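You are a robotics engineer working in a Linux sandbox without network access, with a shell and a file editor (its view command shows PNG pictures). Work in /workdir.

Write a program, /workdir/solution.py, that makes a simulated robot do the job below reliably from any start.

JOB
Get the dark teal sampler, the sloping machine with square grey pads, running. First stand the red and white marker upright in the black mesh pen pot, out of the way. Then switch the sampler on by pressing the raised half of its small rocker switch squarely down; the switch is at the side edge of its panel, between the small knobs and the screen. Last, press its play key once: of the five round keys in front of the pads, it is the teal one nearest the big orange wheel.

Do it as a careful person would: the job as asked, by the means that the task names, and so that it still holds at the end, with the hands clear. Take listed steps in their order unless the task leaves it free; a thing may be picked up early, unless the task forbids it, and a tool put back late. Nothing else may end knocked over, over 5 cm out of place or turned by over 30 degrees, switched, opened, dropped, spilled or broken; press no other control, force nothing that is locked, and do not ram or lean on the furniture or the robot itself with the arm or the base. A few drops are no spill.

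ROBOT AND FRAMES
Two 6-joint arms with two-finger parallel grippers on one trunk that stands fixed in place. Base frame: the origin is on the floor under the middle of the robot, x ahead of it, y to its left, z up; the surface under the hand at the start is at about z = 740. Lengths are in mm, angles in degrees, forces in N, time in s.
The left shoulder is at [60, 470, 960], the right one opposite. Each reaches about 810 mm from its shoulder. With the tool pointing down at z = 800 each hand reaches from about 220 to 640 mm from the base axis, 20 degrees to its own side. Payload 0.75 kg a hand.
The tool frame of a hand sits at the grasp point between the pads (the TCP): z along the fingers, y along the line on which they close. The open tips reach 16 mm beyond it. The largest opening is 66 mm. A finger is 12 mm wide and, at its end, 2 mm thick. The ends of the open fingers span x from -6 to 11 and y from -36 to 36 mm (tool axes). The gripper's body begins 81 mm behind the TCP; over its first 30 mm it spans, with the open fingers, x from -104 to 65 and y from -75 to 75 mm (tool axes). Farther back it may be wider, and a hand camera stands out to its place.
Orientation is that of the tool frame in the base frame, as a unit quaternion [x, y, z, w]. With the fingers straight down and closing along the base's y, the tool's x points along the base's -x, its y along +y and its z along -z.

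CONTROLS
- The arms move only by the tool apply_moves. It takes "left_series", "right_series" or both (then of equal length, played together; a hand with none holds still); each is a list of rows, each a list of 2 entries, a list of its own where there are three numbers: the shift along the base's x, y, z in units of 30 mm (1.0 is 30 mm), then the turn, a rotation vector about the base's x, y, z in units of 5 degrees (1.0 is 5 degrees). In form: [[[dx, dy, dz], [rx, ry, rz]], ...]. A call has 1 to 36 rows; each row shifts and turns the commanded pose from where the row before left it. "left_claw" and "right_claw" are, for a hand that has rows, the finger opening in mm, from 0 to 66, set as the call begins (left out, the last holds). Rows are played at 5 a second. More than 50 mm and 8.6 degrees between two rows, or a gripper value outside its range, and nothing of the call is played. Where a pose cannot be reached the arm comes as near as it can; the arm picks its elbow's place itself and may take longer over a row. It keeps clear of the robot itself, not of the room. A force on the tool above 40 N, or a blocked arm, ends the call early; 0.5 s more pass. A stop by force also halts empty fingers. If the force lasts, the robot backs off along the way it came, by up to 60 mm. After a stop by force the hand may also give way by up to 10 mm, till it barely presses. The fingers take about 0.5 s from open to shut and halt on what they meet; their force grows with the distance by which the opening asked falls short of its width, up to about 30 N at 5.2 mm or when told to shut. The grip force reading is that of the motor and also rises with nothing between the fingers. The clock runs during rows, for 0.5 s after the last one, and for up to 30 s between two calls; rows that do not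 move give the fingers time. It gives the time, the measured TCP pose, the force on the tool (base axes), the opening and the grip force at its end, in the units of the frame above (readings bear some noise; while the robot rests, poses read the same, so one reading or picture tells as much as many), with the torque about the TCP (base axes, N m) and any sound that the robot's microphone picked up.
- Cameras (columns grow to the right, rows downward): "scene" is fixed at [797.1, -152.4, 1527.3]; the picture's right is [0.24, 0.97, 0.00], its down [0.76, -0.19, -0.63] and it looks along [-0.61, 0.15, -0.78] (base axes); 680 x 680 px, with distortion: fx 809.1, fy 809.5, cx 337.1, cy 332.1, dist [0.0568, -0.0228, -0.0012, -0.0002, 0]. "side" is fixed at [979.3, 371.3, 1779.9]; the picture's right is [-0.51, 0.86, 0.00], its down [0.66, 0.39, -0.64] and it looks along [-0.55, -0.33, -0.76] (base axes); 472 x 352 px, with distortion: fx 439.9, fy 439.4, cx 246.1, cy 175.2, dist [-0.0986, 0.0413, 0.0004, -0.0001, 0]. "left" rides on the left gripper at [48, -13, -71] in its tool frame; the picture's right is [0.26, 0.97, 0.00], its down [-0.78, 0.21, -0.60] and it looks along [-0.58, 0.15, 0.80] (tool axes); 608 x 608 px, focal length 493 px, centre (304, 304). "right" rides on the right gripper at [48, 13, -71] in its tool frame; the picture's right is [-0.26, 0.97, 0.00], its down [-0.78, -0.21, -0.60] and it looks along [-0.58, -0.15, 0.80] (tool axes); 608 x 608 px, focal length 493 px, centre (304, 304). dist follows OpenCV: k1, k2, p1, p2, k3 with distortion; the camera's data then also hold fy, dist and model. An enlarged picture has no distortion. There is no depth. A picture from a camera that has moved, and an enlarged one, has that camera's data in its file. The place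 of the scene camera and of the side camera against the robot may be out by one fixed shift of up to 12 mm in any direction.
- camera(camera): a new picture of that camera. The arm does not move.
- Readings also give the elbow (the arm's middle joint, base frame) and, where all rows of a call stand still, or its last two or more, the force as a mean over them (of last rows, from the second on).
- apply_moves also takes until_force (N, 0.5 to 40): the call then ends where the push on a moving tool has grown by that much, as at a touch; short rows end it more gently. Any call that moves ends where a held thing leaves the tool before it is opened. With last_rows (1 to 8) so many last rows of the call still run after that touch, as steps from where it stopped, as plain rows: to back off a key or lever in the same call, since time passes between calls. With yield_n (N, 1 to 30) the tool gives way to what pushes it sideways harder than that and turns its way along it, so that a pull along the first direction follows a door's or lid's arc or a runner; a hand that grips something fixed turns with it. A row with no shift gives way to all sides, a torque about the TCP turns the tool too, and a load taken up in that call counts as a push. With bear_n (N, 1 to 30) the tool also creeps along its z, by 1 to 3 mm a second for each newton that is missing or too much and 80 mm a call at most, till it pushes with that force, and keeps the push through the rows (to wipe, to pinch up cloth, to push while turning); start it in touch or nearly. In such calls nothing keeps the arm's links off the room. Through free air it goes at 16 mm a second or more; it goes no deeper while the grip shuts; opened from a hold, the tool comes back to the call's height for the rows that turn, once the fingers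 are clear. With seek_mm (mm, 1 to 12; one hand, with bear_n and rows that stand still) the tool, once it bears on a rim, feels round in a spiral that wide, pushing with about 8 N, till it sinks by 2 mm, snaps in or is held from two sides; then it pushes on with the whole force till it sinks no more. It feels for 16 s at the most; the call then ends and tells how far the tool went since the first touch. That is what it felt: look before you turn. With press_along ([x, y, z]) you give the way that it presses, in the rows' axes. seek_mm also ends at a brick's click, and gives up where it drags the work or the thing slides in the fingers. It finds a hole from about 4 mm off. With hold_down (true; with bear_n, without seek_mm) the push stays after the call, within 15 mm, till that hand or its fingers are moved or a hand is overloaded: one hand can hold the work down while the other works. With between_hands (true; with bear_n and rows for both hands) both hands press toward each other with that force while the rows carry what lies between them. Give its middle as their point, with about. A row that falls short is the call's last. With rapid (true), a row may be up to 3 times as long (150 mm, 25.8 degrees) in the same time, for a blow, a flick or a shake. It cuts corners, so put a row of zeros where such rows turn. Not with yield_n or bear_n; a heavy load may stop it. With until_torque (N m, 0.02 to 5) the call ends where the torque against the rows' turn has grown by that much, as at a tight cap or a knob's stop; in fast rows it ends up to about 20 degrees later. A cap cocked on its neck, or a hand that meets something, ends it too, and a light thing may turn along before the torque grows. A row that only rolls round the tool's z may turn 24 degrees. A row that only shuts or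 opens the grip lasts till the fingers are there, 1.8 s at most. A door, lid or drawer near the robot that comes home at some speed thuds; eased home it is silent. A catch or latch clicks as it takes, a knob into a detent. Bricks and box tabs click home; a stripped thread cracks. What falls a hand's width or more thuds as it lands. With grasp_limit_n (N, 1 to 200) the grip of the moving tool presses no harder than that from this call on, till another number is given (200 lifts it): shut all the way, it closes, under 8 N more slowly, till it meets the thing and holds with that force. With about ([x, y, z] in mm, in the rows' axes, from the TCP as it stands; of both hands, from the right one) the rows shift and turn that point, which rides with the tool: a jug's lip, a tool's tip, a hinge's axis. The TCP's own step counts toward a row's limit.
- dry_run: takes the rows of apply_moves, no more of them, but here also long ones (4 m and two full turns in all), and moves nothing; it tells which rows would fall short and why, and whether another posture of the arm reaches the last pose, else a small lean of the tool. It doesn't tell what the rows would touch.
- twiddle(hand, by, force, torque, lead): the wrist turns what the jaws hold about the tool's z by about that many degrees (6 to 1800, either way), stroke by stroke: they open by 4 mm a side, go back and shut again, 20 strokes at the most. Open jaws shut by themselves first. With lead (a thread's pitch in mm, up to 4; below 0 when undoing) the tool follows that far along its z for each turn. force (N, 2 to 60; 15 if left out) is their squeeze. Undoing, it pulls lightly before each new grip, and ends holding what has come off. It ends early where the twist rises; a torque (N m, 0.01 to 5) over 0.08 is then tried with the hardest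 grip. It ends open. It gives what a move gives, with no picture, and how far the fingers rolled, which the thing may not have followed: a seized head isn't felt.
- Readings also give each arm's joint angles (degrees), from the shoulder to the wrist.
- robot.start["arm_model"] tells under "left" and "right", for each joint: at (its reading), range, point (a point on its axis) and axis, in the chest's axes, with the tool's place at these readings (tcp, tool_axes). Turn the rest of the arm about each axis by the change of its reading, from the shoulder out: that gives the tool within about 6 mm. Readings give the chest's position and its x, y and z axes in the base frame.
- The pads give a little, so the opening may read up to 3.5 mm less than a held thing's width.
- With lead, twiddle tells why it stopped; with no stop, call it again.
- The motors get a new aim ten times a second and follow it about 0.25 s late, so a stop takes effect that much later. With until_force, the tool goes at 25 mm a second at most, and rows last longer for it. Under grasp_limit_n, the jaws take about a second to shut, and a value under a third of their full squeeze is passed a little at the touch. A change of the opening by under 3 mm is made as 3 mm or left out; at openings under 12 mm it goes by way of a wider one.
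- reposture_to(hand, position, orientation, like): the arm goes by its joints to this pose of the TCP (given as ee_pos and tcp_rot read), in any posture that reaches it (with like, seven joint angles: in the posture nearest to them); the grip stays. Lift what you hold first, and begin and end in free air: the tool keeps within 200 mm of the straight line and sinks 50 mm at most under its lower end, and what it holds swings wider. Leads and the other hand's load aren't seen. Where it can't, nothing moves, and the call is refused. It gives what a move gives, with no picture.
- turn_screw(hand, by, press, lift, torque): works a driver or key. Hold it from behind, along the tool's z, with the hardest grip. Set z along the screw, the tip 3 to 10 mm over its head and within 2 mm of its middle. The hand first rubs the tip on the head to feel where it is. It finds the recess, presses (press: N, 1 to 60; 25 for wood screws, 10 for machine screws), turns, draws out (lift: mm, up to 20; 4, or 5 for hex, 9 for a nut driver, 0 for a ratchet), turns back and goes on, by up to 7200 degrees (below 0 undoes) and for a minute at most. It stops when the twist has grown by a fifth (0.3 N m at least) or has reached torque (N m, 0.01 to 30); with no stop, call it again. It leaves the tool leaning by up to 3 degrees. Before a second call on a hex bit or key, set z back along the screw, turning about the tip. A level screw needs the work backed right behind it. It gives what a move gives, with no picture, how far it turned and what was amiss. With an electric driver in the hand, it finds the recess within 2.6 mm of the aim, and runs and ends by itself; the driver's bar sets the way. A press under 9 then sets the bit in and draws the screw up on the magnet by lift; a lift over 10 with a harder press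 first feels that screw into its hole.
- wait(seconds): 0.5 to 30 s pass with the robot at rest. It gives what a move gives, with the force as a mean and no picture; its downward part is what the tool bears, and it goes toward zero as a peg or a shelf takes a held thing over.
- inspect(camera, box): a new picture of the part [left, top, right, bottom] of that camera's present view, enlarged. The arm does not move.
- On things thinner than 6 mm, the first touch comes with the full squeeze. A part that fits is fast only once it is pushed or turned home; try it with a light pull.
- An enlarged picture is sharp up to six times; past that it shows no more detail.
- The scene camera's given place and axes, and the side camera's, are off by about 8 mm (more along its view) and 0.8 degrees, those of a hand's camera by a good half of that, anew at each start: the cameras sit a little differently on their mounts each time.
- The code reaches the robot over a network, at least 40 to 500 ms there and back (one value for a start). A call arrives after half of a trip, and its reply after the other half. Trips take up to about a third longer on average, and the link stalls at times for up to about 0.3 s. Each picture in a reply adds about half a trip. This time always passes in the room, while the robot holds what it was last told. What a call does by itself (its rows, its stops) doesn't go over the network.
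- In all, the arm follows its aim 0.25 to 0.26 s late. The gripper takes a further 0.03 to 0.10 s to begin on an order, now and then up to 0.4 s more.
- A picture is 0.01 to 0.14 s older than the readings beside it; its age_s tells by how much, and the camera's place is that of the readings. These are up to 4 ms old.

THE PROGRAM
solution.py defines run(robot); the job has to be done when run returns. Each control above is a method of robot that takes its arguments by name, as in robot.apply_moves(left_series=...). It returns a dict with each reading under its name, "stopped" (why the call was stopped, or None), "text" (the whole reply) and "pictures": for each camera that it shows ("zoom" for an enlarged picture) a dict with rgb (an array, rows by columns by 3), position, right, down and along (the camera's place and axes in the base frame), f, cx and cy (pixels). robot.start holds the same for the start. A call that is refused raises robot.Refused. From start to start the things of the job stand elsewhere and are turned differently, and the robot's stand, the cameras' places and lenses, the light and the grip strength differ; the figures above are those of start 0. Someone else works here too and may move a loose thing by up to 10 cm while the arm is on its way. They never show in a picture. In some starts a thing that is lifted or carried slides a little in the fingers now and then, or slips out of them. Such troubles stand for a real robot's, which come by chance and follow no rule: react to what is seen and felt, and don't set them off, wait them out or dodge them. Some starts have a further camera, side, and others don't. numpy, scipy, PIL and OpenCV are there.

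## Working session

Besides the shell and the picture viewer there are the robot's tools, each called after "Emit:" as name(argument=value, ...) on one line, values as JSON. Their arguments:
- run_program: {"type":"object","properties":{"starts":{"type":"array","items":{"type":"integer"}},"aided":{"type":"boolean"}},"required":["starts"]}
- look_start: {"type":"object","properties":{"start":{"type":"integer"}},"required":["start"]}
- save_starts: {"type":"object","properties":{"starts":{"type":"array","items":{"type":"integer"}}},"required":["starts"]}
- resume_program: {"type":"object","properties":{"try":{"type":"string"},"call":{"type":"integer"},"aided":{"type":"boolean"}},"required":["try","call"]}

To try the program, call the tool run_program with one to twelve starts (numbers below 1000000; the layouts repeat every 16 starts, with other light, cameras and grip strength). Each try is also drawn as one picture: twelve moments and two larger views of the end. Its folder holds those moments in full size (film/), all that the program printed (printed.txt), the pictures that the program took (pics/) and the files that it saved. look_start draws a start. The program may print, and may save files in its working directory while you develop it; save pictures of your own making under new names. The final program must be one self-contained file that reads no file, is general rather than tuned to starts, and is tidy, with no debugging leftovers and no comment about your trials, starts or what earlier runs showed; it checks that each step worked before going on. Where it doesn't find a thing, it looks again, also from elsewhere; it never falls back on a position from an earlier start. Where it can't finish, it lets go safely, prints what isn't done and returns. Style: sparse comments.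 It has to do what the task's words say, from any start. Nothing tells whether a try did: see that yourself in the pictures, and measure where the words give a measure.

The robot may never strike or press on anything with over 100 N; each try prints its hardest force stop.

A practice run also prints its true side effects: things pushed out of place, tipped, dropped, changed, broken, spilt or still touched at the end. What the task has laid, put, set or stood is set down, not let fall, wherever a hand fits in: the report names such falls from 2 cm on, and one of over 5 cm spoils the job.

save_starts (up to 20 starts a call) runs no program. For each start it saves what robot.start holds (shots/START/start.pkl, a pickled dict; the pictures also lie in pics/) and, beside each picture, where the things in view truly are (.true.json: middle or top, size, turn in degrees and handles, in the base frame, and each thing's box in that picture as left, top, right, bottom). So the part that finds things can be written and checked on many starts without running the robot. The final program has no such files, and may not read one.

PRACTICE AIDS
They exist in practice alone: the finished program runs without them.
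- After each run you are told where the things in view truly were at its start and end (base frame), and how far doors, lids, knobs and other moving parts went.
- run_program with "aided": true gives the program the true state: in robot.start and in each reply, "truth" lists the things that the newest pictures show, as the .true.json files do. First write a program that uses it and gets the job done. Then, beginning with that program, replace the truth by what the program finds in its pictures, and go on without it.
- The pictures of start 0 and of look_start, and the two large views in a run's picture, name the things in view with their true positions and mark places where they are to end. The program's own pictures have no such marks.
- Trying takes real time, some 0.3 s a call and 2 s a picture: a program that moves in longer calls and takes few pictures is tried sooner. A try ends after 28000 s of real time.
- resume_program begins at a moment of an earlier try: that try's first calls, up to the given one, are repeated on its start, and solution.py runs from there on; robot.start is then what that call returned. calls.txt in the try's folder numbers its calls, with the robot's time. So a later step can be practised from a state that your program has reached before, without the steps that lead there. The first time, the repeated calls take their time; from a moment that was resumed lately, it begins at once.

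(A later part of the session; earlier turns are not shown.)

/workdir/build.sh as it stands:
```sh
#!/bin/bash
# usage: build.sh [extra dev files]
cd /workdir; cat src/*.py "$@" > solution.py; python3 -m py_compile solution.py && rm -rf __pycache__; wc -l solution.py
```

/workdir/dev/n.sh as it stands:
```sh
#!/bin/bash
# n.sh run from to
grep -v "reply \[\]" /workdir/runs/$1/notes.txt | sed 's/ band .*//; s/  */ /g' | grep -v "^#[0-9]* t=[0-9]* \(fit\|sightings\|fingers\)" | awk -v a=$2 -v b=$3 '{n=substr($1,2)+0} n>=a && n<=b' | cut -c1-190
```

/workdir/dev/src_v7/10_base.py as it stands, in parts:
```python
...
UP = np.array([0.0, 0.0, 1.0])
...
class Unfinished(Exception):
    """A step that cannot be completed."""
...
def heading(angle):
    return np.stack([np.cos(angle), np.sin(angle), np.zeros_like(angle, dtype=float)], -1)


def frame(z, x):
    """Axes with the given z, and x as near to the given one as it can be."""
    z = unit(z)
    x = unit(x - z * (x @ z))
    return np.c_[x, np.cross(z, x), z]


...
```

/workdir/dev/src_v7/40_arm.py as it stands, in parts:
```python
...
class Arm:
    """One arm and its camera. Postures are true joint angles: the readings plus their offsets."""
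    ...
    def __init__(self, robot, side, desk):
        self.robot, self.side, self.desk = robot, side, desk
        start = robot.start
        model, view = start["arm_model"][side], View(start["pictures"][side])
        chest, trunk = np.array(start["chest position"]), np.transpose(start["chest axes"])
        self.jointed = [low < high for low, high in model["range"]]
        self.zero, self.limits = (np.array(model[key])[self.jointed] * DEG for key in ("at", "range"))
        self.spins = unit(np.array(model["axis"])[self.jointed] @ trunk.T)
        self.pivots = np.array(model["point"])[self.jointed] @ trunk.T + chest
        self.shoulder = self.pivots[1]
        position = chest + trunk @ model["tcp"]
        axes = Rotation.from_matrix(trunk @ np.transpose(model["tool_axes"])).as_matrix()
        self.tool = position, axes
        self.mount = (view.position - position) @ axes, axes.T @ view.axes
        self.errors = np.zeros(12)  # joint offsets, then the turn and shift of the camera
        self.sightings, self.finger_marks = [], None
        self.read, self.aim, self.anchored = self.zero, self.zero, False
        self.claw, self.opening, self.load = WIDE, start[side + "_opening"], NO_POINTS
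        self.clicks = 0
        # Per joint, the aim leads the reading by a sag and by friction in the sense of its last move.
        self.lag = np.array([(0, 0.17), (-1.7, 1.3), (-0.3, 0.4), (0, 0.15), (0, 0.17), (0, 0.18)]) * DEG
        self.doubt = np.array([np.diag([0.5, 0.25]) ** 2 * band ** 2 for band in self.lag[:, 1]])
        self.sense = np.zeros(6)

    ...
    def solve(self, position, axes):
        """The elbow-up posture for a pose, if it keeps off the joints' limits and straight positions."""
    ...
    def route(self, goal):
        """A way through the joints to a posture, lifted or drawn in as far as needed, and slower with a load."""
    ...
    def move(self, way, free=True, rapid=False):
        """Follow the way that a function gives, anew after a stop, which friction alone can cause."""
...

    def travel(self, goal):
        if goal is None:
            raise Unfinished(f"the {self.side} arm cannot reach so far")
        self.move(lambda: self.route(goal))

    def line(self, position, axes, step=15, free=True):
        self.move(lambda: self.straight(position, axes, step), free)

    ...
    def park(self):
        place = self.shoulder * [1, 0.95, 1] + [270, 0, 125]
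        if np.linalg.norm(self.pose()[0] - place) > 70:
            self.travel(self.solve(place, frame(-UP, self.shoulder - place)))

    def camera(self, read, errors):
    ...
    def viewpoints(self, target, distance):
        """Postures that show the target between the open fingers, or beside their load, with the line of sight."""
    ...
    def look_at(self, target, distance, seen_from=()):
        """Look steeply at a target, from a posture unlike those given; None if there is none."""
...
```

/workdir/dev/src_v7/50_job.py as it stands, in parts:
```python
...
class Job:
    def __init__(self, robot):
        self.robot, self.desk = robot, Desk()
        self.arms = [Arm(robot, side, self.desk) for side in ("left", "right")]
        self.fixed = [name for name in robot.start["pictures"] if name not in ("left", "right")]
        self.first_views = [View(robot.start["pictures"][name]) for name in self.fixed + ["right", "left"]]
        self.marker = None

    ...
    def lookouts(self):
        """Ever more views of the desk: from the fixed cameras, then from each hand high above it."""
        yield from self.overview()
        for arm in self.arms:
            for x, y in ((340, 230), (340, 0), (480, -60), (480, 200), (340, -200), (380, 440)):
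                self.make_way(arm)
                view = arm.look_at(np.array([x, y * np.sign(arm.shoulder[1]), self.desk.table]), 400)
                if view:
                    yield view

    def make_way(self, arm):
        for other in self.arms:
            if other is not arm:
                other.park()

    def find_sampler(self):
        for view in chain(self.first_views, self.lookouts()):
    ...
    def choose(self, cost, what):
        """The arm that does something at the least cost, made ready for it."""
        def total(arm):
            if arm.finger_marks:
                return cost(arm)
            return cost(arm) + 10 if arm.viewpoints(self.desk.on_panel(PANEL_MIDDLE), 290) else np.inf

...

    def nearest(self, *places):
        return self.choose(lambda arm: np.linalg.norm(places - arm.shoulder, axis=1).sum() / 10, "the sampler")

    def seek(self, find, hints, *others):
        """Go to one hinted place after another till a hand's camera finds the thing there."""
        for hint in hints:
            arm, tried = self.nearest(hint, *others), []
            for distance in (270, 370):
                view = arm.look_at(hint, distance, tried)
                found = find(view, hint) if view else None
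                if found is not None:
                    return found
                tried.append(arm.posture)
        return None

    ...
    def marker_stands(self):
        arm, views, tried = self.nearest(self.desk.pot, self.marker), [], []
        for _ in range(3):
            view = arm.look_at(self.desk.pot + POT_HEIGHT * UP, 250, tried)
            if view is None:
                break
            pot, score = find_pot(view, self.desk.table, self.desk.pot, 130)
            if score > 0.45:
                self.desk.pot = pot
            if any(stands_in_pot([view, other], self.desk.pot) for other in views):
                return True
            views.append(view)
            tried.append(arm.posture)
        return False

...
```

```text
truly, at the end (base frame, mm): marker pen middle [282.0, 268.0, 811.0], turned 75.0 degrees; pen pot top [283.0, 266.0, 744.0], turned -171.0 degrees; sampler power switch middle [618.0, 67.0, 823.0], turned to 12.0 degrees (shut -12.0, open 12.0); sampler play key middle [564.0, -146.0, 807.0], slid to -0.0 (shut 0.0, open 2.0); computer mouse scroll wheel middle [392.0, 421.0, 767.0], turned to -0.0 degrees (shut 0.0, open 360.0); computer mouse middle [365.0, 419.0, 761.0], turned -92.0 degrees; pen pot middle [283.0, 266.0, 789.0], turned -171.0 degrees; charging pad middle [462.0, 500.0, 745.0], turned -90.0 degrees; drinking glass middle [516.0, 286.0, 799.0], turned -90.0 degrees; pad controller pad eleven middle [518.0, -554.0, 762.0], slid to -0.0 (shut 0.0, open 2.0); computer keyboard enter key middle [356.0, 654.0, 750.0], slid to -0.0 (shut 0.0, open 2.0); midi keyboard middle d key middle [626.0, 478.0, 794.0], turned to -0.0 degrees (shut 0.0, open 3.0); pad controller pad twelve middle [568.0, -554.0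, 762.0], slid to -0.0 (shut 0.0, open 2.0); pad controller pad six middle [543.0, -600.0, 762.0], slid to -0.0 (shut 0.0, open 2.0); midi keyboard middle g key middle [631.0, 407.0, 794.0], turned to -0.0 degrees (shut 0.0, open 3.0); midi keyboard middle a key middle [631.0, 384.0, 794.0], turned to -0.0 degrees (shut 0.0, open 3.0)
truly, parts that move: sampler power switch turns from -12 (shut) to 12 (open) degrees: -12 at the start, -12 to 12 on the way, 12 at the end; sampler play key slides from 0 (shut) to 2 (open) mm: -0 at the start, -0 to 2 on the way, -0 at the end; sampler tempo wheel turns from 0 (shut) to 270 (open) degrees: 90 at the start, 90 to 90 on the way, 90 at the end; sampler bar key slides from 0 (shut) to 2 (open) mm: -0 at the start, -0 to -0 on the way, -0 at the end; sampler step key slides from 0 (shut) to 2 (open) mm: -0 at the start, -0 to -0 on the way, -0 at the end; sampler loop key slides from 0 (shut) to 2 (open) mm: -0 at the start, -0 to -0 on the way, -0 at the end; sampler tap key slides from 0 (shut) to 2 (open) mm: -0 at the start, -0 to -0 on the way, -0 at the end; sampler song key slides from 0 (shut) to 2 (open) mm: -0 at the start, -0 to -0 on the way, -0 at the end
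press l 7 clicks 1
press r 5 clicks 1
The play key clicked once.
Done: the marker stands in the pot, the sampler is on and its play key was pressed.
calls 74 pics 22 cpu 13

start 269: the program ran to its end; ended at 198 s after 76 calls; force stops 1, the hardest at 40 N; side effects: none; picture: runs/050_start269/film.png
truly, at the start (base frame, mm): marker pen middle [351.0, 47.0, 749.0], turned -10.0 degrees; pen pot top [411.0, 141.0, 744.0], turned 76.0 degrees; sampler power switch middle [618.0, -33.0, 822.0], turned to -12.0 degrees (shut -12.0, open 12.0); sampler play key middle [564.0, -246.0, 807.0], slid to -0.0 (shut 0.0, open 2.0); pen pot middle [411.0, 141.0, 789.0], turned 76.0 degrees; sampler bar key middle [516.0, -146.0, 806.0], slid to -0.0 (shut 0.0, open 2.0); sampler step key middle [525.0, -166.0, 806.0], slid to -0.0 (shut 0.0, open 2.0); sampler tempo wheel middle [514.0, -100.0, 814.0], turned to 90.0 degrees (shut 0.0, open 270.0); sampler tap key middle [535.0, -186.0, 806.0], slid to -0.0 (shut 0.0, open 2.0); sampler undo key middle [544.0, -206.0, 806.0], slid to -0.0 (shut 0.0, open 2.0); sampler loop key middle [539.0, -135.0, 808.0], slid to -0.0 (shut 0.0, open 2.0); sampler song key middle [549.0, -155.0, 808.0], slid to -0.0 (shut 0.0, open 2.0); sampler trim key middle [558.0, -175.0, 808.0], slid to -0.0 (shut 0.0, open 2.0); sampler load key middle [567.0, -195.0, 808.0], slid to -0.0 (shut 0.0, open 2.0); drinking glass middle [516.0, 186.0, 799.0], turned -90.0 degrees; sampler attack slider middle [588.0, -127.0, 820.0], slid to 8.0 (shut 0.0, open 50.0)
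truly, at the end (base frame, mm): marker pen middle [414.0, 143.0, 811.0], turned 47.0 degrees; pen pot top [411.0, 141.0, 744.0], turned 76.0 degrees; sampler power switch middle [618.0, -33.0, 823.0], turned to 12.0 degrees (shut -12.0, open 12.0); sampler play key middle [564.0, -246.0, 807.0], slid to -0.0 (shut 0.0, open 2.0); computer mouse scroll wheel middle [392.0, 320.0, 767.0], turned to -0.0 degrees (shut 0.0, open 360.0); computer keyboard up key middle [337.0, 539.0, 748.0], slid to -0.0 (shut 0.0, open 2.0); computer keyboard right key middle [316.0, 535.0, 747.0], slid to -0.0 (shut 0.0, open 2.0); computer keyboard enter key middle [356.0, 554.0, 750.0], slid to -0.0 (shut 0.0, open 2.0); computer mouse middle [365.0, 319.0, 761.0], turned -92.0 degrees; computer keyboard slash key middle [333.0, 560.0, 748.0], slid to -0.0 (shut 0.0, open 2.0); computer keyboard down key middle [312.0, 556.0, 747.0], slid to -0.0 (shut 0.0, open 2.0); computer keyboard left key middle [308.0, 577.0, 747.0], slid to -0.0 (shut 0.0, open 2.0); charging pad middle [462.0, 400.0, 745.0], turned -90.0 degrees; sampler record key middle [597.0, -318.0, 807.0], slid to -0.0 (shut 0.0, open 2.0); sampler save key middle [614.0, -355.0, 807.0], slid to -0.0 (shut 0.0, open 2.0); sampler stop key middle [581.0, -282.0, 807.0], slid to -0.0 (shut 0.0, open 2.0)
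truly, parts that move: sampler power switch turns from -12 (shut) to 12 (open) degrees: -12 at the start, -12 to 12 on the way, 12 at the end; sampler play key slides from 0 (shut) to 2 (open) mm: -0 at the start, -0 to 2 on the way, -0 at the end; sampler bar key slides from 0 (shut) to 2 (open) mm: -0 at the start, -0 to -0 on the way, -0 at the end; sampler step key slides from 0 (shut) to 2 (open) mm: -0 at the start, -0 to -0 on the way, -0 at the end; sampler tempo wheel turns from 0 (shut) to 270 (open) degrees: 90 at the start, 90 to 90 on the way, 90 at the end; sampler tap key slides from 0 (shut) to 2 (open) mm: -0 at the start, -0 to -0 on the way, -0 at the end; sampler undo key slides from 0 (shut) to 2 (open) mm: -0 at the start, -0 to -0 on the way, -0 at the end; sampler loop key slides from 0 (shut) to 2 (open) mm: -0 at the start, -0 to -0 on the way, -0 at the end
press r 7 clicks 1
press r 5 clicks 1
The play key clicked once.
Done: the marker stands in the pot, the sampler is on and its play key was pressed.
calls 77 pics 22 cpu 18

start 270: the program ran to its end; ended at 238 s after 94 calls; force stops 0; side effects: none; picture: runs/050_start270/film.png
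truly, at the start (base frame, mm): marker pen middle [277.0, 17.0, 749.0], turned 55.0 degrees; pen pot top [310.0, 177.0, 744.0], turned 7.0 degrees; sampler power switch middle [568.0, -33.0, 822.0], turned to -12.0 degrees (shut -12.0, open 12.0); sampler play key middle [514.0, -246.0, 807.0], slid to -0.0 (shut 0.0, open 2.0); pen pot middle [310.0, 177.0, 789.0], turned 7.0 degrees; sampler tempo wheel middle [464.0, -100.0, 814.0], turned to 90.0 degrees (shut 0.0, open 270.0); sampler bar key middle [466.0, -146.0, 806.0], slid to -0.0 (shut 0.0, open 2.0); sampler step key middle [475.0, -166.0, 806.0], slid to -0.0 (shut 0.0, open 2.0); drinking glass middle [466.0, 186.0, 799.0], turned -90.0 degrees; sampler loop key middle [490.0, -135.0, 808.0], slid to -0.0 (shut 0.0, open 2.0); sampler tap key middle [485.0, -185.0, 806.0], slid to -0.0 (shut 0.0, open 2.0); sampler song key middle [499.0, -155.0, 808.0], slid to -0.0 (shut 0.0, open 2.0); sampler record gain knob middle [513.0, -58.0, 823.0], turned to 135.0 degrees (shut 0.0, open 270.0); sampler volume knob middle [529.0, -92.0, 823.0], turned to 135.0 degrees (shut 0.0, open 270.0); sampler trim key middle [508.0, -175.0, 808.0], slid to -0.0 (shut 0.0, open 2.0); sampler undo key middle [494.0, -205.0, 806.0], slid to -0.0 (shut 0.0, open 2.0)
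truly, at the end (base frame, mm): marker pen middle [310.0, 180.0, 811.0], turned -113.0 degrees; pen pot top [310.0, 177.0, 744.0], turned 7.0 degrees; sampler power switch middle [568.0, -33.0, 823.0], turned to 12.0 degrees (shut -12.0, open 12.0); sampler play key middle [514.0, -246.0, 807.0], slid to -0.0 (shut 0.0, open 2.0); computer mouse scroll wheel middle [342.0, 321.0, 767.0], turned to -0.0 degrees (shut 0.0, open 360.0); computer mouse middle [315.0, 319.0, 761.0], turned -92.0 degrees; computer keyboard close bracket key middle [328.0, 547.0, 751.0], slid to -0.0 (shut 0.0, open 2.0); computer keyboard delete key middle [349.0, 551.0, 753.0], slid to -0.0 (shut 0.0, open 2.0); charging pad middle [412.0, 400.0, 745.0], turned -90.0 degrees; computer keyboard up key middle [287.0, 539.0, 748.0], slid to -0.0 (shut 0.0, open 2.0); computer keyboard enter key middle [306.0, 554.0, 750.0], slid to -0.0 (shut 0.0, open 2.0); computer keyboard right key middle [266.0, 535.0, 747.0], slid to -0.0 (shut 0.0, open 2.0); computer keyboard open bracket key middle [324.0, 568.0, 751.0], slid to -0.0 (shut 0.0, open 2.0); computer keyboard minus key middle [345.0, 572.0, 753.0], slid to -0.0 (shut 0.0, open 2.0); computer keyboard slash key middle [283.0, 560.0, 748.0], slid to -0.0 (shut 0.0, open 2.0); computer keyboard down key middle [262.0, 556.0, 747.0], slid to -0.0 (shut 0.0, open 2.0)
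truly, parts that move: sampler power switch turns from -12 (shut) to 12 (open) degrees: -12 at the start, -12 to 12 on the way, 12 at the end; sampler play key slides from 0 (shut) to 2 (open) mm: -0 at the start, -0 to 2 on the way, -0 at the end; sampler tempo wheel turns from 0 (shut) to 270 (open) degrees: 90 at the start, 90 to 90 on the way, 90 at the end; sampler bar key slides from 0 (shut) to 2 (open) mm: -0 at the start, -0 to -0 on the way, -0 at the end; sampler step key slides from 0 (shut) to 2 (open) mm: -0 at the start, -0 to -0 on the way, -0 at the end; sampler loop key slides from 0 (shut) to 2 (open) mm: -0 at the start, -0 to -0 on the way, -0 at the end; sampler tap key slides from 0 (shut) to 2 (open) mm: -0 at the start, -0 to -0 on the way, -0 at the end; sampler song key slides from 0 (shut) to 2 (open) mm: -0 at the start, -0 to -0 on the way, -0 at the end
lost in follow_marker
press r 7 clicks 0
press r 9 clicks 1
press r 5 clicks 1
The play key clicked once.
Done: the marker stands in the pot, the sampler is on and its play key was pressed.
calls 95 pics 26 cpu 23

start 271: the program ran to its end; ended at 217 s after 76 calls; force stops 0; side effects: none; picture: runs/050_start271/film.png
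truly, at the start (base frame, mm): marker pen middle [360.0, 39.0, 749.0], turned 45.0 degrees; pen pot top [317.0, 171.0, 744.0], turned 175.0 degrees; sampler power switch middle [618.0, -33.0, 822.0], turned to -12.0 degrees (shut -12.0, open 12.0); sampler play key middle [564.0, -246.0, 807.0], slid to -0.0 (shut 0.0, open 2.0); pen pot middle [317.0, 171.0, 789.0], turned 175.0 degrees; drinking glass middle [516.0, 186.0, 799.0], turned -90.0 degrees; computer mouse scroll wheel middle [392.0, 321.0, 767.0], turned to -0.0 degrees (shut 0.0, open 360.0); computer mouse middle [365.0, 319.0, 761.0], turned -92.0 degrees; sampler tempo wheel middle [514.0, -100.0, 814.0], turned to 90.0 degrees (shut 0.0, open 270.0); sampler bar key middle [516.0, -146.0, 806.0], slid to -0.0 (shut 0.0, open 2.0); sampler step key middle [525.0, -166.0, 806.0], slid to -0.0 (shut 0.0, open 2.0); sampler tap key middle [535.0, -185.0, 806.0], slid to -0.0 (shut 0.0, open 2.0); sampler record gain knob middle [563.0, -58.0, 823.0], turned to 135.0 degrees (shut 0.0, open 270.0); sampler loop key middle [540.0, -135.0, 808.0], slid to -0.0 (shut 0.0, open 2.0); sampler undo key middle [544.0, -205.0, 806.0], slid to -0.0 (shut 0.0, open 2.0); sampler song key middle [549.0, -155.0, 808.0], slid to -0.0 (shut 0.0, open 2.0)
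truly, at the end (base frame, mm): marker pen middle [315.0, 174.0, 811.0], turned 63.0 degrees; pen pot top [317.0, 171.0, 744.0], turned 175.0 degrees; sampler power switch middle [618.0, -33.0, 823.0], turned to 12.0 degrees (shut -12.0, open 12.0); sampler play key middle [564.0, -246.0, 807.0], slid to -0.0 (shut 0.0, open 2.0); computer mouse scroll wheel middle [392.0, 321.0, 767.0], turned to -0.0 degrees (shut 0.0, open 360.0); computer mouse middle [365.0, 319.0, 761.0], turned -92.0 degrees; computer keyboard enter key middle [356.0, 554.0, 750.0], slid to -0.0 (shut 0.0, open 2.0); charging pad middle [462.0, 400.0, 745.0], turned -90.0 degrees; sampler record key middle [598.0, -318.0, 807.0], slid to -0.0 (shut 0.0, open 2.0); sampler save key middle [614.0, -355.0, 807.0], slid to -0.0 (shut 0.0, open 2.0); sampler stop key middle [581.0, -282.0, 807.0], slid to -0.0 (shut 0.0, open 2.0); sampler erase key middle [631.0, -391.0, 807.0], slid to -0.0 (shut 0.0, open 2.0); pen pot middle [317.0, 171.0, 789.0], turned 175.0 degrees; computer keyboard space key middle [289.0, 672.0, 747.0], slid to -0.0 (shut 0.0, open 2.0); computer keyboard middle [333.0, 670.0, 746.0], turned -79.0 degrees; pad controller pad eleven middle [518.0, -654.0, 762.0], slid to -0.0 (shut 0.0, open 2.0)
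truly, parts that move: sampler power switch turns from -12 (shut) to 12 (open) degrees: -12 at the start, -12 to 12 on the way, 12 at the end; sampler play key slides from 0 (shut) to 2 (open) mm: -0 at the start, -0 to 2 on the way, -0 at the end; computer mouse scroll wheel turns from 0 (shut) to 360 (open) degrees: -0 at the start, -0 to -0 on the way, -0 at the end; sampler tempo wheel turns from 0 (shut) to 270 (open) degrees: 90 at the start, 90 to 90 on the way, 90 at the end; sampler bar key slides from 0 (shut) to 2 (open) mm: -0 at the start, -0 to -0 on the way, -0 at the end; sampler step key slides from 0 (shut) to 2 (open) mm: -0 at the start, -0 to -0 on the way, -0 at the end; sampler tap key slides from 0 (shut) to 2 (open) mm: -0 at the start, -0 to -0 on the way, -0 at the end; sampler record gain knob turns from 0 (shut) to 270 (open) degrees: 135 at the start, 135 to 135 on the way, 135 at the end
press r 7 clicks 1
press r 5 clicks 1
The play key clicked once.
Done: the marker stands in the pot, the sampler is on and its play key was pressed.
calls 77 pics 22 cpu 18
```

```bash
cd /workdir && dev/n.sh 050_start264 18 100 | cut -c1-210; grep -h "stop\|reply" runs/050_start269/notes.txt | cut -c1-250; dev/n.sh 050_start270 60 85 | cut -c1-200
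```

```text
#18 t=58 travel l [49.4 31.9 85.4 32.8 52.1 87.2] at [332.8 18.4 873.5] miss [-3.5 1.9 2. ]
#20 t=63 travel l [ 27. -12.1 125.5 32.2 59.6 81.6] at [291.9 250. 972.2] miss [ 1.3 0.4 -0.3]
#21 t=63 find_pot [286. 242. 738.5] 0.95 m [231. 61. 749.]/93 p [278. 234. 789.]/121
#22 t=67 travel l [ 53.1 11.2 105.8 33. 53.7 84.7] at [244.7 75.6 929.2] miss [-2.3 0.3 -3.4]
#23 t=67 find_marker [239.7 67.5 747.5] m [231. 61. 749.]/93 p [278. 234. 789.]/121
#23 t=67 pick plan left 60 [247.9 24.4 759.3] held [ 26. -0. 6. -105. -0. 39.] lean 21
#23 t=67 pick plan right 60 [248.2 22.7 759.7] held [ 25. -0. 4. -101. -0. 53.] lean 21
#23 t=67 pick plan left 60 [247.9 24.4 759.3] held [ 26. -0. 6. -105. -0. 39.] lean 21
#24 t=74 travel l [ 60.5 57.5 47.3 12.5 96.9 151.9] at [271.2 12.5 812.1] miss [ 1.3 0.7 -1.5]
#25 t=74 MARK 0.97 [241.4 68.3 747.5] ax [ -9. 100. 0.] moved [2. 1.9] m [231. 61. 749.]/93 p [278. 234. 789.]/121
#26 t=76 line l [257.8 20.7 779.3] miss [ 2.6 -3.2 5.7] [-0.7 -0.6 -0.2] F [9.4, -17.3, -5.7] op 42.0 el 55
#27 t=77 line l [257.8 20.7 779.3] miss [-0.7 0.6 -4.2] [ 0.4 0.3 -0.1] F [2.7, -3.8, 5.7] op 42.0 el 55
#28 t=79 line l [257.8 20.7 779.3] miss [-0.6 -0.2 0.4] [ 0. 0.2 -0.1] F [12.1, -23.2, -6.5] op 42.0 el 55
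#29 t=79 MARK -0.05 [210. 430.6 748.3] ax [ -9. 100. 0.] moved [363.7 363.7] m [201. -17. 749.]/95 p [278. 234. 789.]/121
#29 t=79 LOST follow_marker
#31 t=82 line l [271.7 12.6 813.7] miss [ 1.1 -0. 2.4] [-0.6 -0.2 0.1] F [-13.7, 24.0, 2.3] op 42.0 el 48
#32 t=90 travel l [ 52. 10. 107.8 33.4 53.2 83.9] at [248.5 87.3 930. ] miss [-0.1 2.2 -1.1]
#33 t=90 find_marker False m [201. -17. 749.]/95 p [278. 234. 789.]/121
#34 t=94 travel l [ 68.6 -20.7 127.6 -3.1 33.1 164.7] at [ 198.9 133.5 1019.9] miss [ 0.4 1.1 -1.6]
#35 t=94 find_marker [211.8 -14.1 747.5] m [201. -17. 749.]/95 p [278. 234. 789.]/121
#35 t=94 pick plan left 114 [219.2 -55.3 758. ] held [ 27. 0. 8. -107. 0. 24.] lean 14
#35 t=94 pick plan right 89 [221.6 -58.5 759.7] held [ 25. 0. 4. -101. 0. 53.] lean 21
#36 t=103 travel l [ 5. -16.5 102.7 -0. 93.9 -0.1] at [ 330.2 444.2 1087.8] miss [ 0.3 -2.2 2.8]
#37 t=108 travel r [28.5 29.1 64. 25.9 72. 63.2] at [ 502.5 -136.9 1001. ] miss [-0.9 -2.1 -1.6]
#39 t=113 travel r [ 37.4 14.3 90.9 -1.1 34.8 161.7] at [ 497.9 -138.3 1003.5] miss [ 0. -0.5 -1. ]
#41 t=119 travel r [ 14.6 12.8 111.7 83.9 40.1 63.2] at [ 503.5 -223.9 972. ] miss [ 2. -1.2 0.8]
#44 t=134 travel r [ 44.6 29.6 62.4 -25.8 73.1 -103.5] at [ 511.6 -140.2 1007.1] miss [ 0.6 1.5 -0. ]
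#46 t=138 travel r [ 71.4 33.3 82.7 -32.4 53.4 -127.6] at [310.4 6.8 875.1] miss [-0. 0.2 2.5]
#47 t=138 pick plan left 114 [219.2 -55.3 758. ] held [ 27. 0. 8. -107. 0. 24.] lean 14
#47 t=138 pick plan right 89 [221.6 -58.5 759.7] held [ 25. 0. 4. -101. 0. 53.] lean 21
#47 t=138 pick plan right 89 [221.6 -58.5 759.7] held [ 25. 0. 4. -101. 0. 53.] lean 21
#48 t=145 travel r [ 51.8 29.6 103.5 38.1 52.5 -66.2] at [244.5 -79.5 809.8] miss [ 0.4 -2. -2.2]
#49 t=145 MARK 0.93 [203.7 -15. 747.6] ax [ -9. 100. -0.] moved [9.8 6.5] m [201. -17. 749.]/95
#50 t=148 line r [220.1 -66.6 778.9] miss [ 1.2 -1.2 2.4] [ 0.2 -0.4 -0.1] F [4.1, 3.0, 5.2] op 42.0 el 106
#51 t=148 MARK 0.86 [204. -15.3 747.8] ax [ -9. 100. 0.] moved [0.5 0.6] m [201. -17. 749.]/95 p [278. 234. 789.]/121
#52 t=150 line r [212.2 -59.9 759.7] miss [ 1.8 -4.8 5.2] [-0.4 -0. -0.3] F [-4.9, -22.4, 22.3] op 40.2 el 105
#53 t=150 MARK 0.82 [204.7 -15.2 748.2] ax [ -9. 100. 0.] moved [0.5 1.1] m [201. -17. 749.]/95 p [278. 234. 789.]/121
#55 t=154 line r [211.4 -60.9 785.8] miss [-1.3 0.3 -2.2] [-0. -0.3 0.3] F [6.9, 10.6, -9.7] op 15.6 el 105
#56 t=157 travel r [ 41.9 25.2 114.5 31.8 31.8 -80.8] at [ 333.7 -151. 788.8] miss [ 0.2 -0.8 -0.9]
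#57 t=160 line r [ 333.5 -150.1 887.7] miss [-0.5 -1.6 -1.4] [-0.1 0.1 -0.3] F [-0.7, -1.0, -10.7] op 15.6 el 111
#59 t=174 travel r [ 66.4 50.3 49.3 58. 25.4 113.9] at [286.1 232.8 973.4] miss [-2. 0.5 -8. ]
#60 t=174 MARK 0.80 [284.4 245.3 926.4] ax [ -2. -1. -100.] moved [2.1 2.5] m [285. 241. 926.]/-35 p [278. 234. 789.]/121
#60 t=174 HOLD [ 23. -0. 4. -102. -5. 54.] 15.8
#60 t=174 find_pot [278. 237. 740.8] 0.52 m [285. 241. 926.]/-35 p [278. 234. 789.]/121
#62 t=190 travel r [ 5. -16.5 102.7 -0. 93.9 -0. ] at [ 331.2 -444. 1087.4] miss [1.3 2.6 2.4]
#63 t=195 travel l [47.8 13.2 93.6 1.1 98.3 2.4] at [277.3 224.4 972.1] miss [-1.1 0.8 1. ]
#64 t=195 find_pot [282. 241. 740.8] 0.81 m [ 362. -448. 1054.]/4 p [278. 234. 789.]/121
#66 t=205 reply ['stopped in row 5 (right hand): the force on the tool passed its limit at 40 N (the readings are from after the stop) (hand on the ']
#66 t=205 anchor right False aim-read [ -0.6 -20.7 1.1 -0.8 -1.9 1.8]
#67 t=208 reply ['stopped in row 7 (right hand): the force on the tool passed its limit at 40 N (the readings are from after the stop) (hand on the ']
#67 t=208 anchor right False aim-read [ -0.6 -21.1 1.1 -0.8 -1.9 1.8]
#68 t=210 reply ['stopped in row 9 (right hand): the force on the tool passed its limit at 40 N (the readings are from after the stop) (hand on the ']
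#69 t=212 anchor right True aim-read [ -0. -22.3 1.5 4.6 -3.1 -3.1]
#70 t=213 reply ['stopped in row 4 (right hand): the force on the tool passed its limit at 40 N (the readings are from after the stop) (hand on the ']
#70 t=213 anchor right False aim-read [ -0.6 -21.6 1.1 -0.8 -1.9 1.8]
#71 t=215 reply ['stopped in row 7 (right hand): the force on the tool passed its limit at 40 N (the readings are from after the stop) (hand on the ']
#72 t=216 anchor right True aim-read [ -0.2 -21.8 0.9 -1.7 -2.1 2.8]
#73 t=218 reply ['stopped in row 4 (right hand): the force on the tool passed its limit at 40 N (the readings are from after the stop) (hand on the ']
#74 t=223 travel l [ 5. -16.5 102.7 -0. 93.9 -0.1] at [ 336.5 471.7 1086.6] miss [ 6.6 25.3 1.6]
#75 t=224 anchor right True aim-read [ 0. -21.2 -2.5 -3.6 -1.2 5.8]
#76 t=231 travel r [ 63.5 47.3 62. -9.4 90.1 153. ] at [301.4 -58.5 835.4] miss [-1.2 -1.9 1.1]
#77 t=232 line r [302.6 -56.7 784.3] miss [-0.3 2.4 3.5] [ 0.3 -0.3 -0.1] F [3.2, 7.5, 6.9] op 15.8 el 63
#78 t=234 line r [302.6 -56.7 764.3] miss [-0.7 -0. -0.2] [ 0.1 -0.2 0. ] F [0.9, 2.4, 6.8] op 15.8 el 64
#80 t=238 line r [302.6 -56.7 834.3] miss [ 0.1 -0.5 -0. ] [ 0.4 -0.3 0.3] F [-1.1, -2.3, -8.7] op 41.7 el 63
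#80 t=238 LAID
#81 t=245 travel r [ 5. -16.5 102.7 -0. 93.9 -0. ] at [ 331.2 -447. 1084.3] miss [ 1.3 -0.4 -0.7]
#30 t=64 reply ['stopped in row 1 (left hand): the force on the tool passed its limit at 40 N (the readings are from after the stop); the commanded']
#66 t=169 reply ['heard: click']
#75 t=192 reply ['heard: click']
#61 t=149 travel r [ 71.5 33.1 83. -32.4 53.4 -127.5] at [311. 7.4 873.2] miss [1.2 1.4 0.8]
#62 t=149 press plan left 31 [ 41. -37. -83.] [ 8.1 -33. 15.4]
#62 t=149 press plan right 21 [ 51. 3. -86.] [ 8.1 -33.2 15.4]
#62 t=149 press plan right 21 [ 51. 3. -86.] [ 8.1 -33.2 15.4]
#63 t=158 travel r [ 47.1 51.7 48.4 -14.6 45.9 0.9] at [549.7 3.6 885.9] miss [0.3 0.2 1.1]
#64 t=160 line r [550.9 4.2 867.9] miss [ 0.6 -2.2 -2.8] [-0.1 0.2 -0.3] F [-6.5, -5.9, 2.8] op 65.9 el 49
#65 t=161 line r [552.2 4.8 854. ] miss [ 0.2 -0.5 -0.2] [-0.2 0.4 -0. ] F [-17.1, -18.0, 1.8] op 65.9 el 48
#66 t=162 line r [553.2 5.2 843. ] miss [1.6 0. 4.2] [ 0.2 -0.4 -0.1] F [3.5, 3.3, 5.1] op 65.9 el 49
#67 t=163 travel r [ 47.1 51.7 48.4 -14.6 45.9 0.9] at [548.9 3.6 884.8] miss [-0.5 0.2 -0. ]
#68 t=164 line r [550.9 4.2 867.9] miss [0.4 3.4 4.9] [ 0.7 -0.5 0.2] F [-8.7, -8.2, 2.7] op 65.9 el 48
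#69 t=166 line r [552.2 4.8 854. ] miss [ 0.1 -0.3 -1.3] [0.1 0.1 0.2] F [3.2, 4.3, 5.2] op 65.9 el 49
#70 t=166 line r [553.2 5.2 843. ] miss [ 1.4 -1.5 -1.1] [-0.4 0. -0.4] F [-16.0, -17.6, 2.8] op 65.9 el 48
#71 t=170 CLICKS right 7 0
#72 t=172 reply ['heard: click']
#72 t=172 line r [555.6 5.9 859.2] miss [-0.4 -1. -0.8] [-0.1 0.4 -0.2] F [2.9, 3.0, -7.2] op 65.9 el 47
#73 t=173 line r [553. 4.6 888.1] miss [-1.3 1.3 2. ] [-0.1 0.3 0.1] F [11.3, 11.9, -5.0] op 65.9 el 46
#75 t=184 travel r [16.7 19.7 74.8 36.2 55.9 87.3] at [ 565.6 -216.4 1056.4] miss [-0.5 0.2 -0.8]
#76 t=184 GLOW 0.26
#77 t=188 travel r [ 29.5 21.7 67.5 -0.9 50.8 161.3] at [ 578. -178.3 1070.9] miss [-0.6 0.8 3. ]
#78 t=188 GLOW 0.19
#78 t=188 press plan left 31 [ 41. -37. -83.] [ 8.1 -33. 15.4]
#78 t=188 press plan right 21 [ 51. 3. -86.] [ 8.1 -33.2 15.4]
#78 t=188 press plan right 21 [ 51. 3. -86.] [ 8.1 -33.2 15.4]
#79 t=198 travel r [ 47.1 51.7 48.4 -14.6 45.9 0.9] at [549.5 3.8 885.3] miss [0.1 0.4 0.5]
#80 t=199 line r [550.9 4.2 867.9] miss [-1.5 0.6 -0.3] [-0. 0. 0.3] F [4.5, 4.4, 5.1] op 65.9 el 49
#81 t=200 line r [552.2 4.8 854. ] miss [ 0.3 -0.5 -0.5] [ 0.2 -0.1 0.1] F [-9.4, -8.9, 4.0] op 65.9 el 49
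#82 t=201 line r [553.2 5.2 843. ] miss [ 0.5 -0.2 -0.3] [ 0.3 -0. -0.1] F [-6.6, -5.7, 3.5] op 65.9 el 49
#83 t=206 reply ['heard: click']
#83 t=206 CLICKS right 9 1
#84 t=207 line r [555.3 4.8 857.2] miss [-0.6 -2.1 -4.1] [-0.3 0.7 -0.1] F [11.2, 11.1, -6.3] op 65.9 el 49
#85 t=208 line r [552.7 3.6 886. ] miss [-0.6 -2.2 -3.9] [-0.4 0.8 -0.1] F [1.2, 1.0, -7.5] op 65.9 el 49
```

View /workdir/runs/050_start264/film.png

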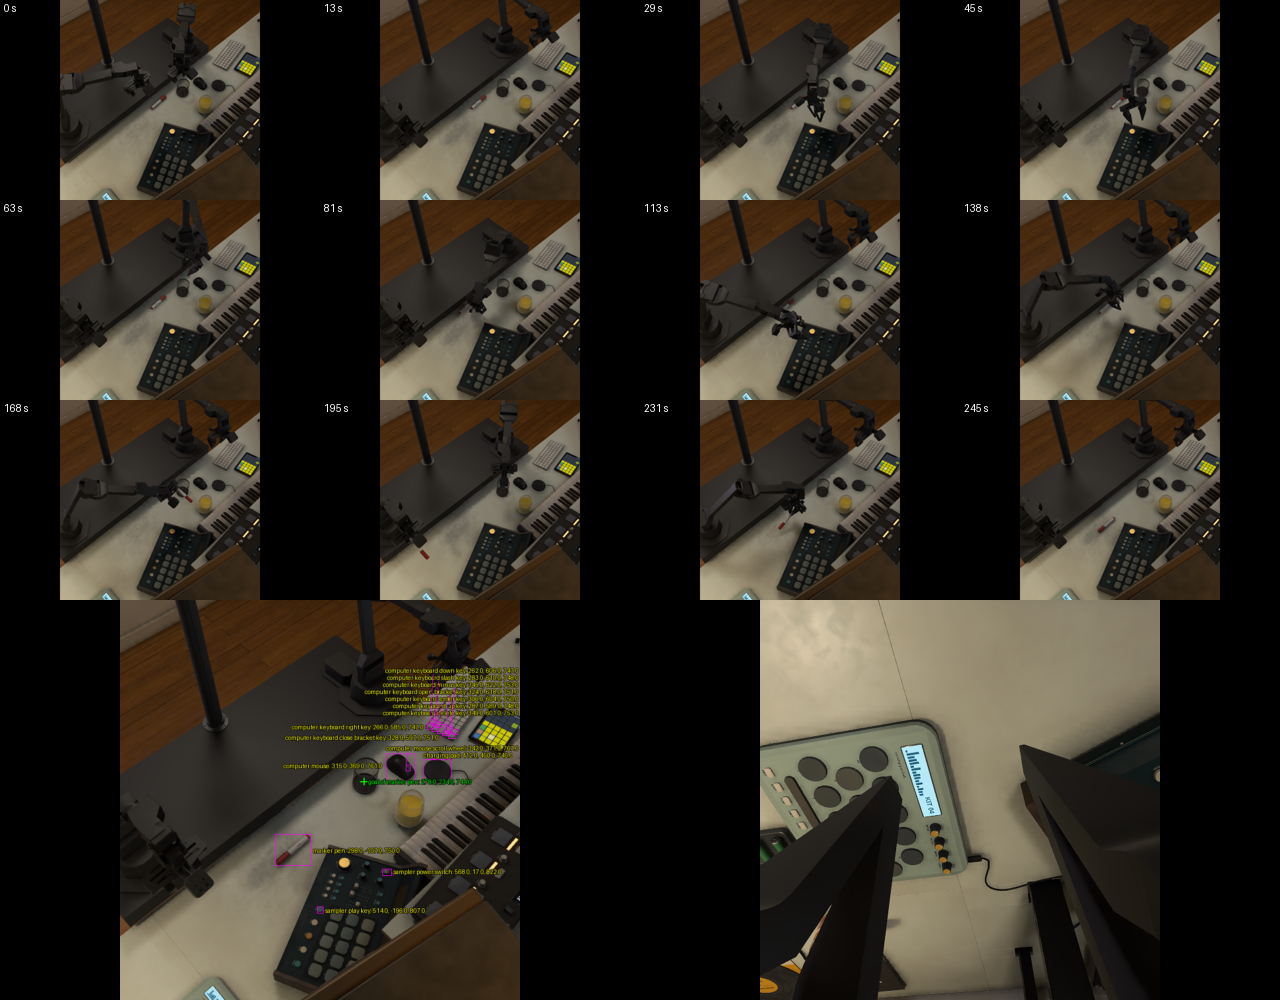

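```bash
cd /workdir && python3 - <<'E'
p='src/40_arm.py'; s=open(p).read()
s=s.replace('''        self.robot, self.side, self.desk = robot, side, desk
''','''        self.robot, self.side, self.desk, self.other = robot, side, desk, None
''')
s=s.replace('''    def travel(self, goal):
        if goal is None:
            raise Unfinished(f"the {self.side} arm cannot reach so far")
        self.move(lambda: self.route(goal))
''','''    def travel(self, goal):
        """Go to a posture, with the other arm out of the way."""
        if goal is None:
            raise Unfinished(f"the {self.side} arm cannot reach so far")
        self.other.park()
        self.move(lambda: self.route(goal))
''')
s=s.replace('''            self.travel(self.solve(place, frame(-UP, self.shoulder - place)))
''','''            self.move(lambda: self.route(self.solve(place, frame(-UP, self.shoulder - place))))
''')
open(p,'w').write(s)
p='src/50_job.py'; s=open(p).read()
s=s.replace('''        self.arms = [Arm(robot, side, self.desk) for side in ("left", "right")]
''','''        self.arms = left, right = [Arm(robot, side, self.desk) for side in ("left", "right")]
        left.other, right.other = right, left
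''')
s=s.replace('''                self.make_way(arm)
                view = arm.look_at(np''','''                view = arm.look_at(np''')
s=s.replace('''    def make_way(self, arm):
        for other in self.arms:
            if other is not arm:
                other.park()

''','')
s=s.replace('''            self.make_way(arm)
            if arm.finger_marks:''','''            if arm.finger_marks:''')
s=s.replace('''    def nearest(self, *places):
        return self.choose(lambda arm: np.linalg.norm(places - arm.shoulder, axis=1).sum() / 10, "the sampler")
''','''    def looker(self, target, *others):
        """The arm to look at a place: the one that holds the marker if it can, else the nearer one."""
        for arm in self.arms:
            if len(arm.load) and arm.viewpoints(target, 360):
                return arm
        places = np.array([target, *others])
        return self.choose(lambda arm: np.linalg.norm(places - arm.shoulder, axis=1).sum() / 10, "the sampler")
''')
s=s.replace("self.nearest(hint, *others)","self.looker(hint, *others)").replace("self.nearest(self.desk.pot, self.marker)","self.looker(self.desk.pot, self.marker)")
open(p,'w').write(s)
E
grep -n "nearest\|make_way" src/*.py; dev/n.sh 050_start269 24 36 | cut -c1-200
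```

```text
src/20_panel.py:45:    gap, nearest = cKDTree(np.c_[seen.real, seen.imag]).query(np.stack([expected.real, expected.imag], -1))
src/20_panel.py:47:    votes = alike[nearest, np.arange(len(known))] * np.clip(1 - (gap / slack) ** 2, 0, 1)
src/20_panel.py:56:        yield turn, spot - turn @ [middle[h].real, middle[h].imag, 3], votes[h] > 0.2, nearest[h], alike
src/20_panel.py:65:    for guess, shift, used, nearest, alike in panel_guesses(view, blobs, height):
src/20_panel.py:70:            _, spin, shift = cv2.solvePnP(CONTROL_CENTRES[used], blobs[nearest[used], :2].copy(), view.lens, view.dist,
src/20_panel.py:74:            gap, nearest = tree.query(np.nan_to_num(view.pixels(local), nan=-1e4))
src/20_panel.py:75:            used = (gap * np.abs(local[:, 2]) / view.f < slack) & alike[nearest, np.arange(len(local))]
#24 t=60 travel l [ 69.4 28.8 101.6 -27.4 41.8 78.3] at [279.7 56.5 813.9] miss [ 0.1 -2.4 0.7]
#25 t=60 MARK 0.91 [345.6 48.3 748. ] ax [ 98. -18. -0.] moved [2. 2.4] m [351. 47. 749.]/-10 p [411. 141. 789.]/76
#26 t=62 line l [294.7 57.4 777.7] miss [-0. -0.7 0.7] [-0. -0.3 -0. ] F [-5.4, 10.8, 5.0] op 42.0 el 100
#27 t=62 MARK 0.88 [345.7 48.1 748.3] ax [ 98. -18. 0.] moved [0.3 0.5] m [351. 47. 749.]/-10 p [411. 141. 789.]/76
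#28 t=63 line l [302.5 55.7 757.2] miss [-0.5 -0. 1.1] [-0.2 -0.1 0.1] F [-7.4, 12.7, 8.4] op 42.3 el 99
#29 t=63 MARK 0.85 [345.8 48.1 748.7] ax [ 98. -18. 0.] moved [0.3 0.5] m [351. 47. 749.]/-10 p [411. 141. 789.]/76
#30 t=64 reply ['stopped in row 1 (left hand): the force on the tool passed its limit at 40 N (the readings are from after the stop); the commanded']
#31 t=65 anchor left True aim-read [ 0.2 -12.7 -3.8 -1.7 0.9 1.7]
#32 t=67 line l [304.1 57. 783.4] miss [-0.2 1.6 -3.1] [ 0.6 0.3 -0. ] F [1.9, -3.5, -8.2] op 15.6 el 99
#33 t=69 travel l [ 61.7 41.8 83.3 -23.6 44.1 66.9] at [361.1 26.6 784.3] miss [-1.1 0.6 -0.4]
#34 t=72 line l [362.2 26. 882.7] miss [-1.2 0.6 -1.3] [ 0.4 0.4 -0.1] F [-1.9, 0.8, -8.6] op 15.6 el 79
#36 t=82 travel l [ 65. 41.1 67.3 -60.3 104.8 -62.9] at [400.1 133.7 978.3] miss [-1.1 -0.5 0.3]
```

```bash
cd /workdir && cat > dev/s8.py <<'E'

_pp = pick_plan
def pick_plan(arm, ends):
    r = _pp(arm, ends)
    return (r[0] + (150 if arm.side == 'left' else 0),) + r[1:]
_lift = Job.lift
def lift(self, arm):
    _lift(self, arm)
    if not hasattr(self, 'did'):
        self.did = 1; self.desk.pot = self.desk.pot + 25 * heading(np.random.uniform(0, 7)); print('holder', arm.side)
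Job.lift = lift
Job.switch_on = Job.play = lambda s: None
E
./build.sh dev/spy.py dev/s8.py
```

```text
1422 solution.py
```

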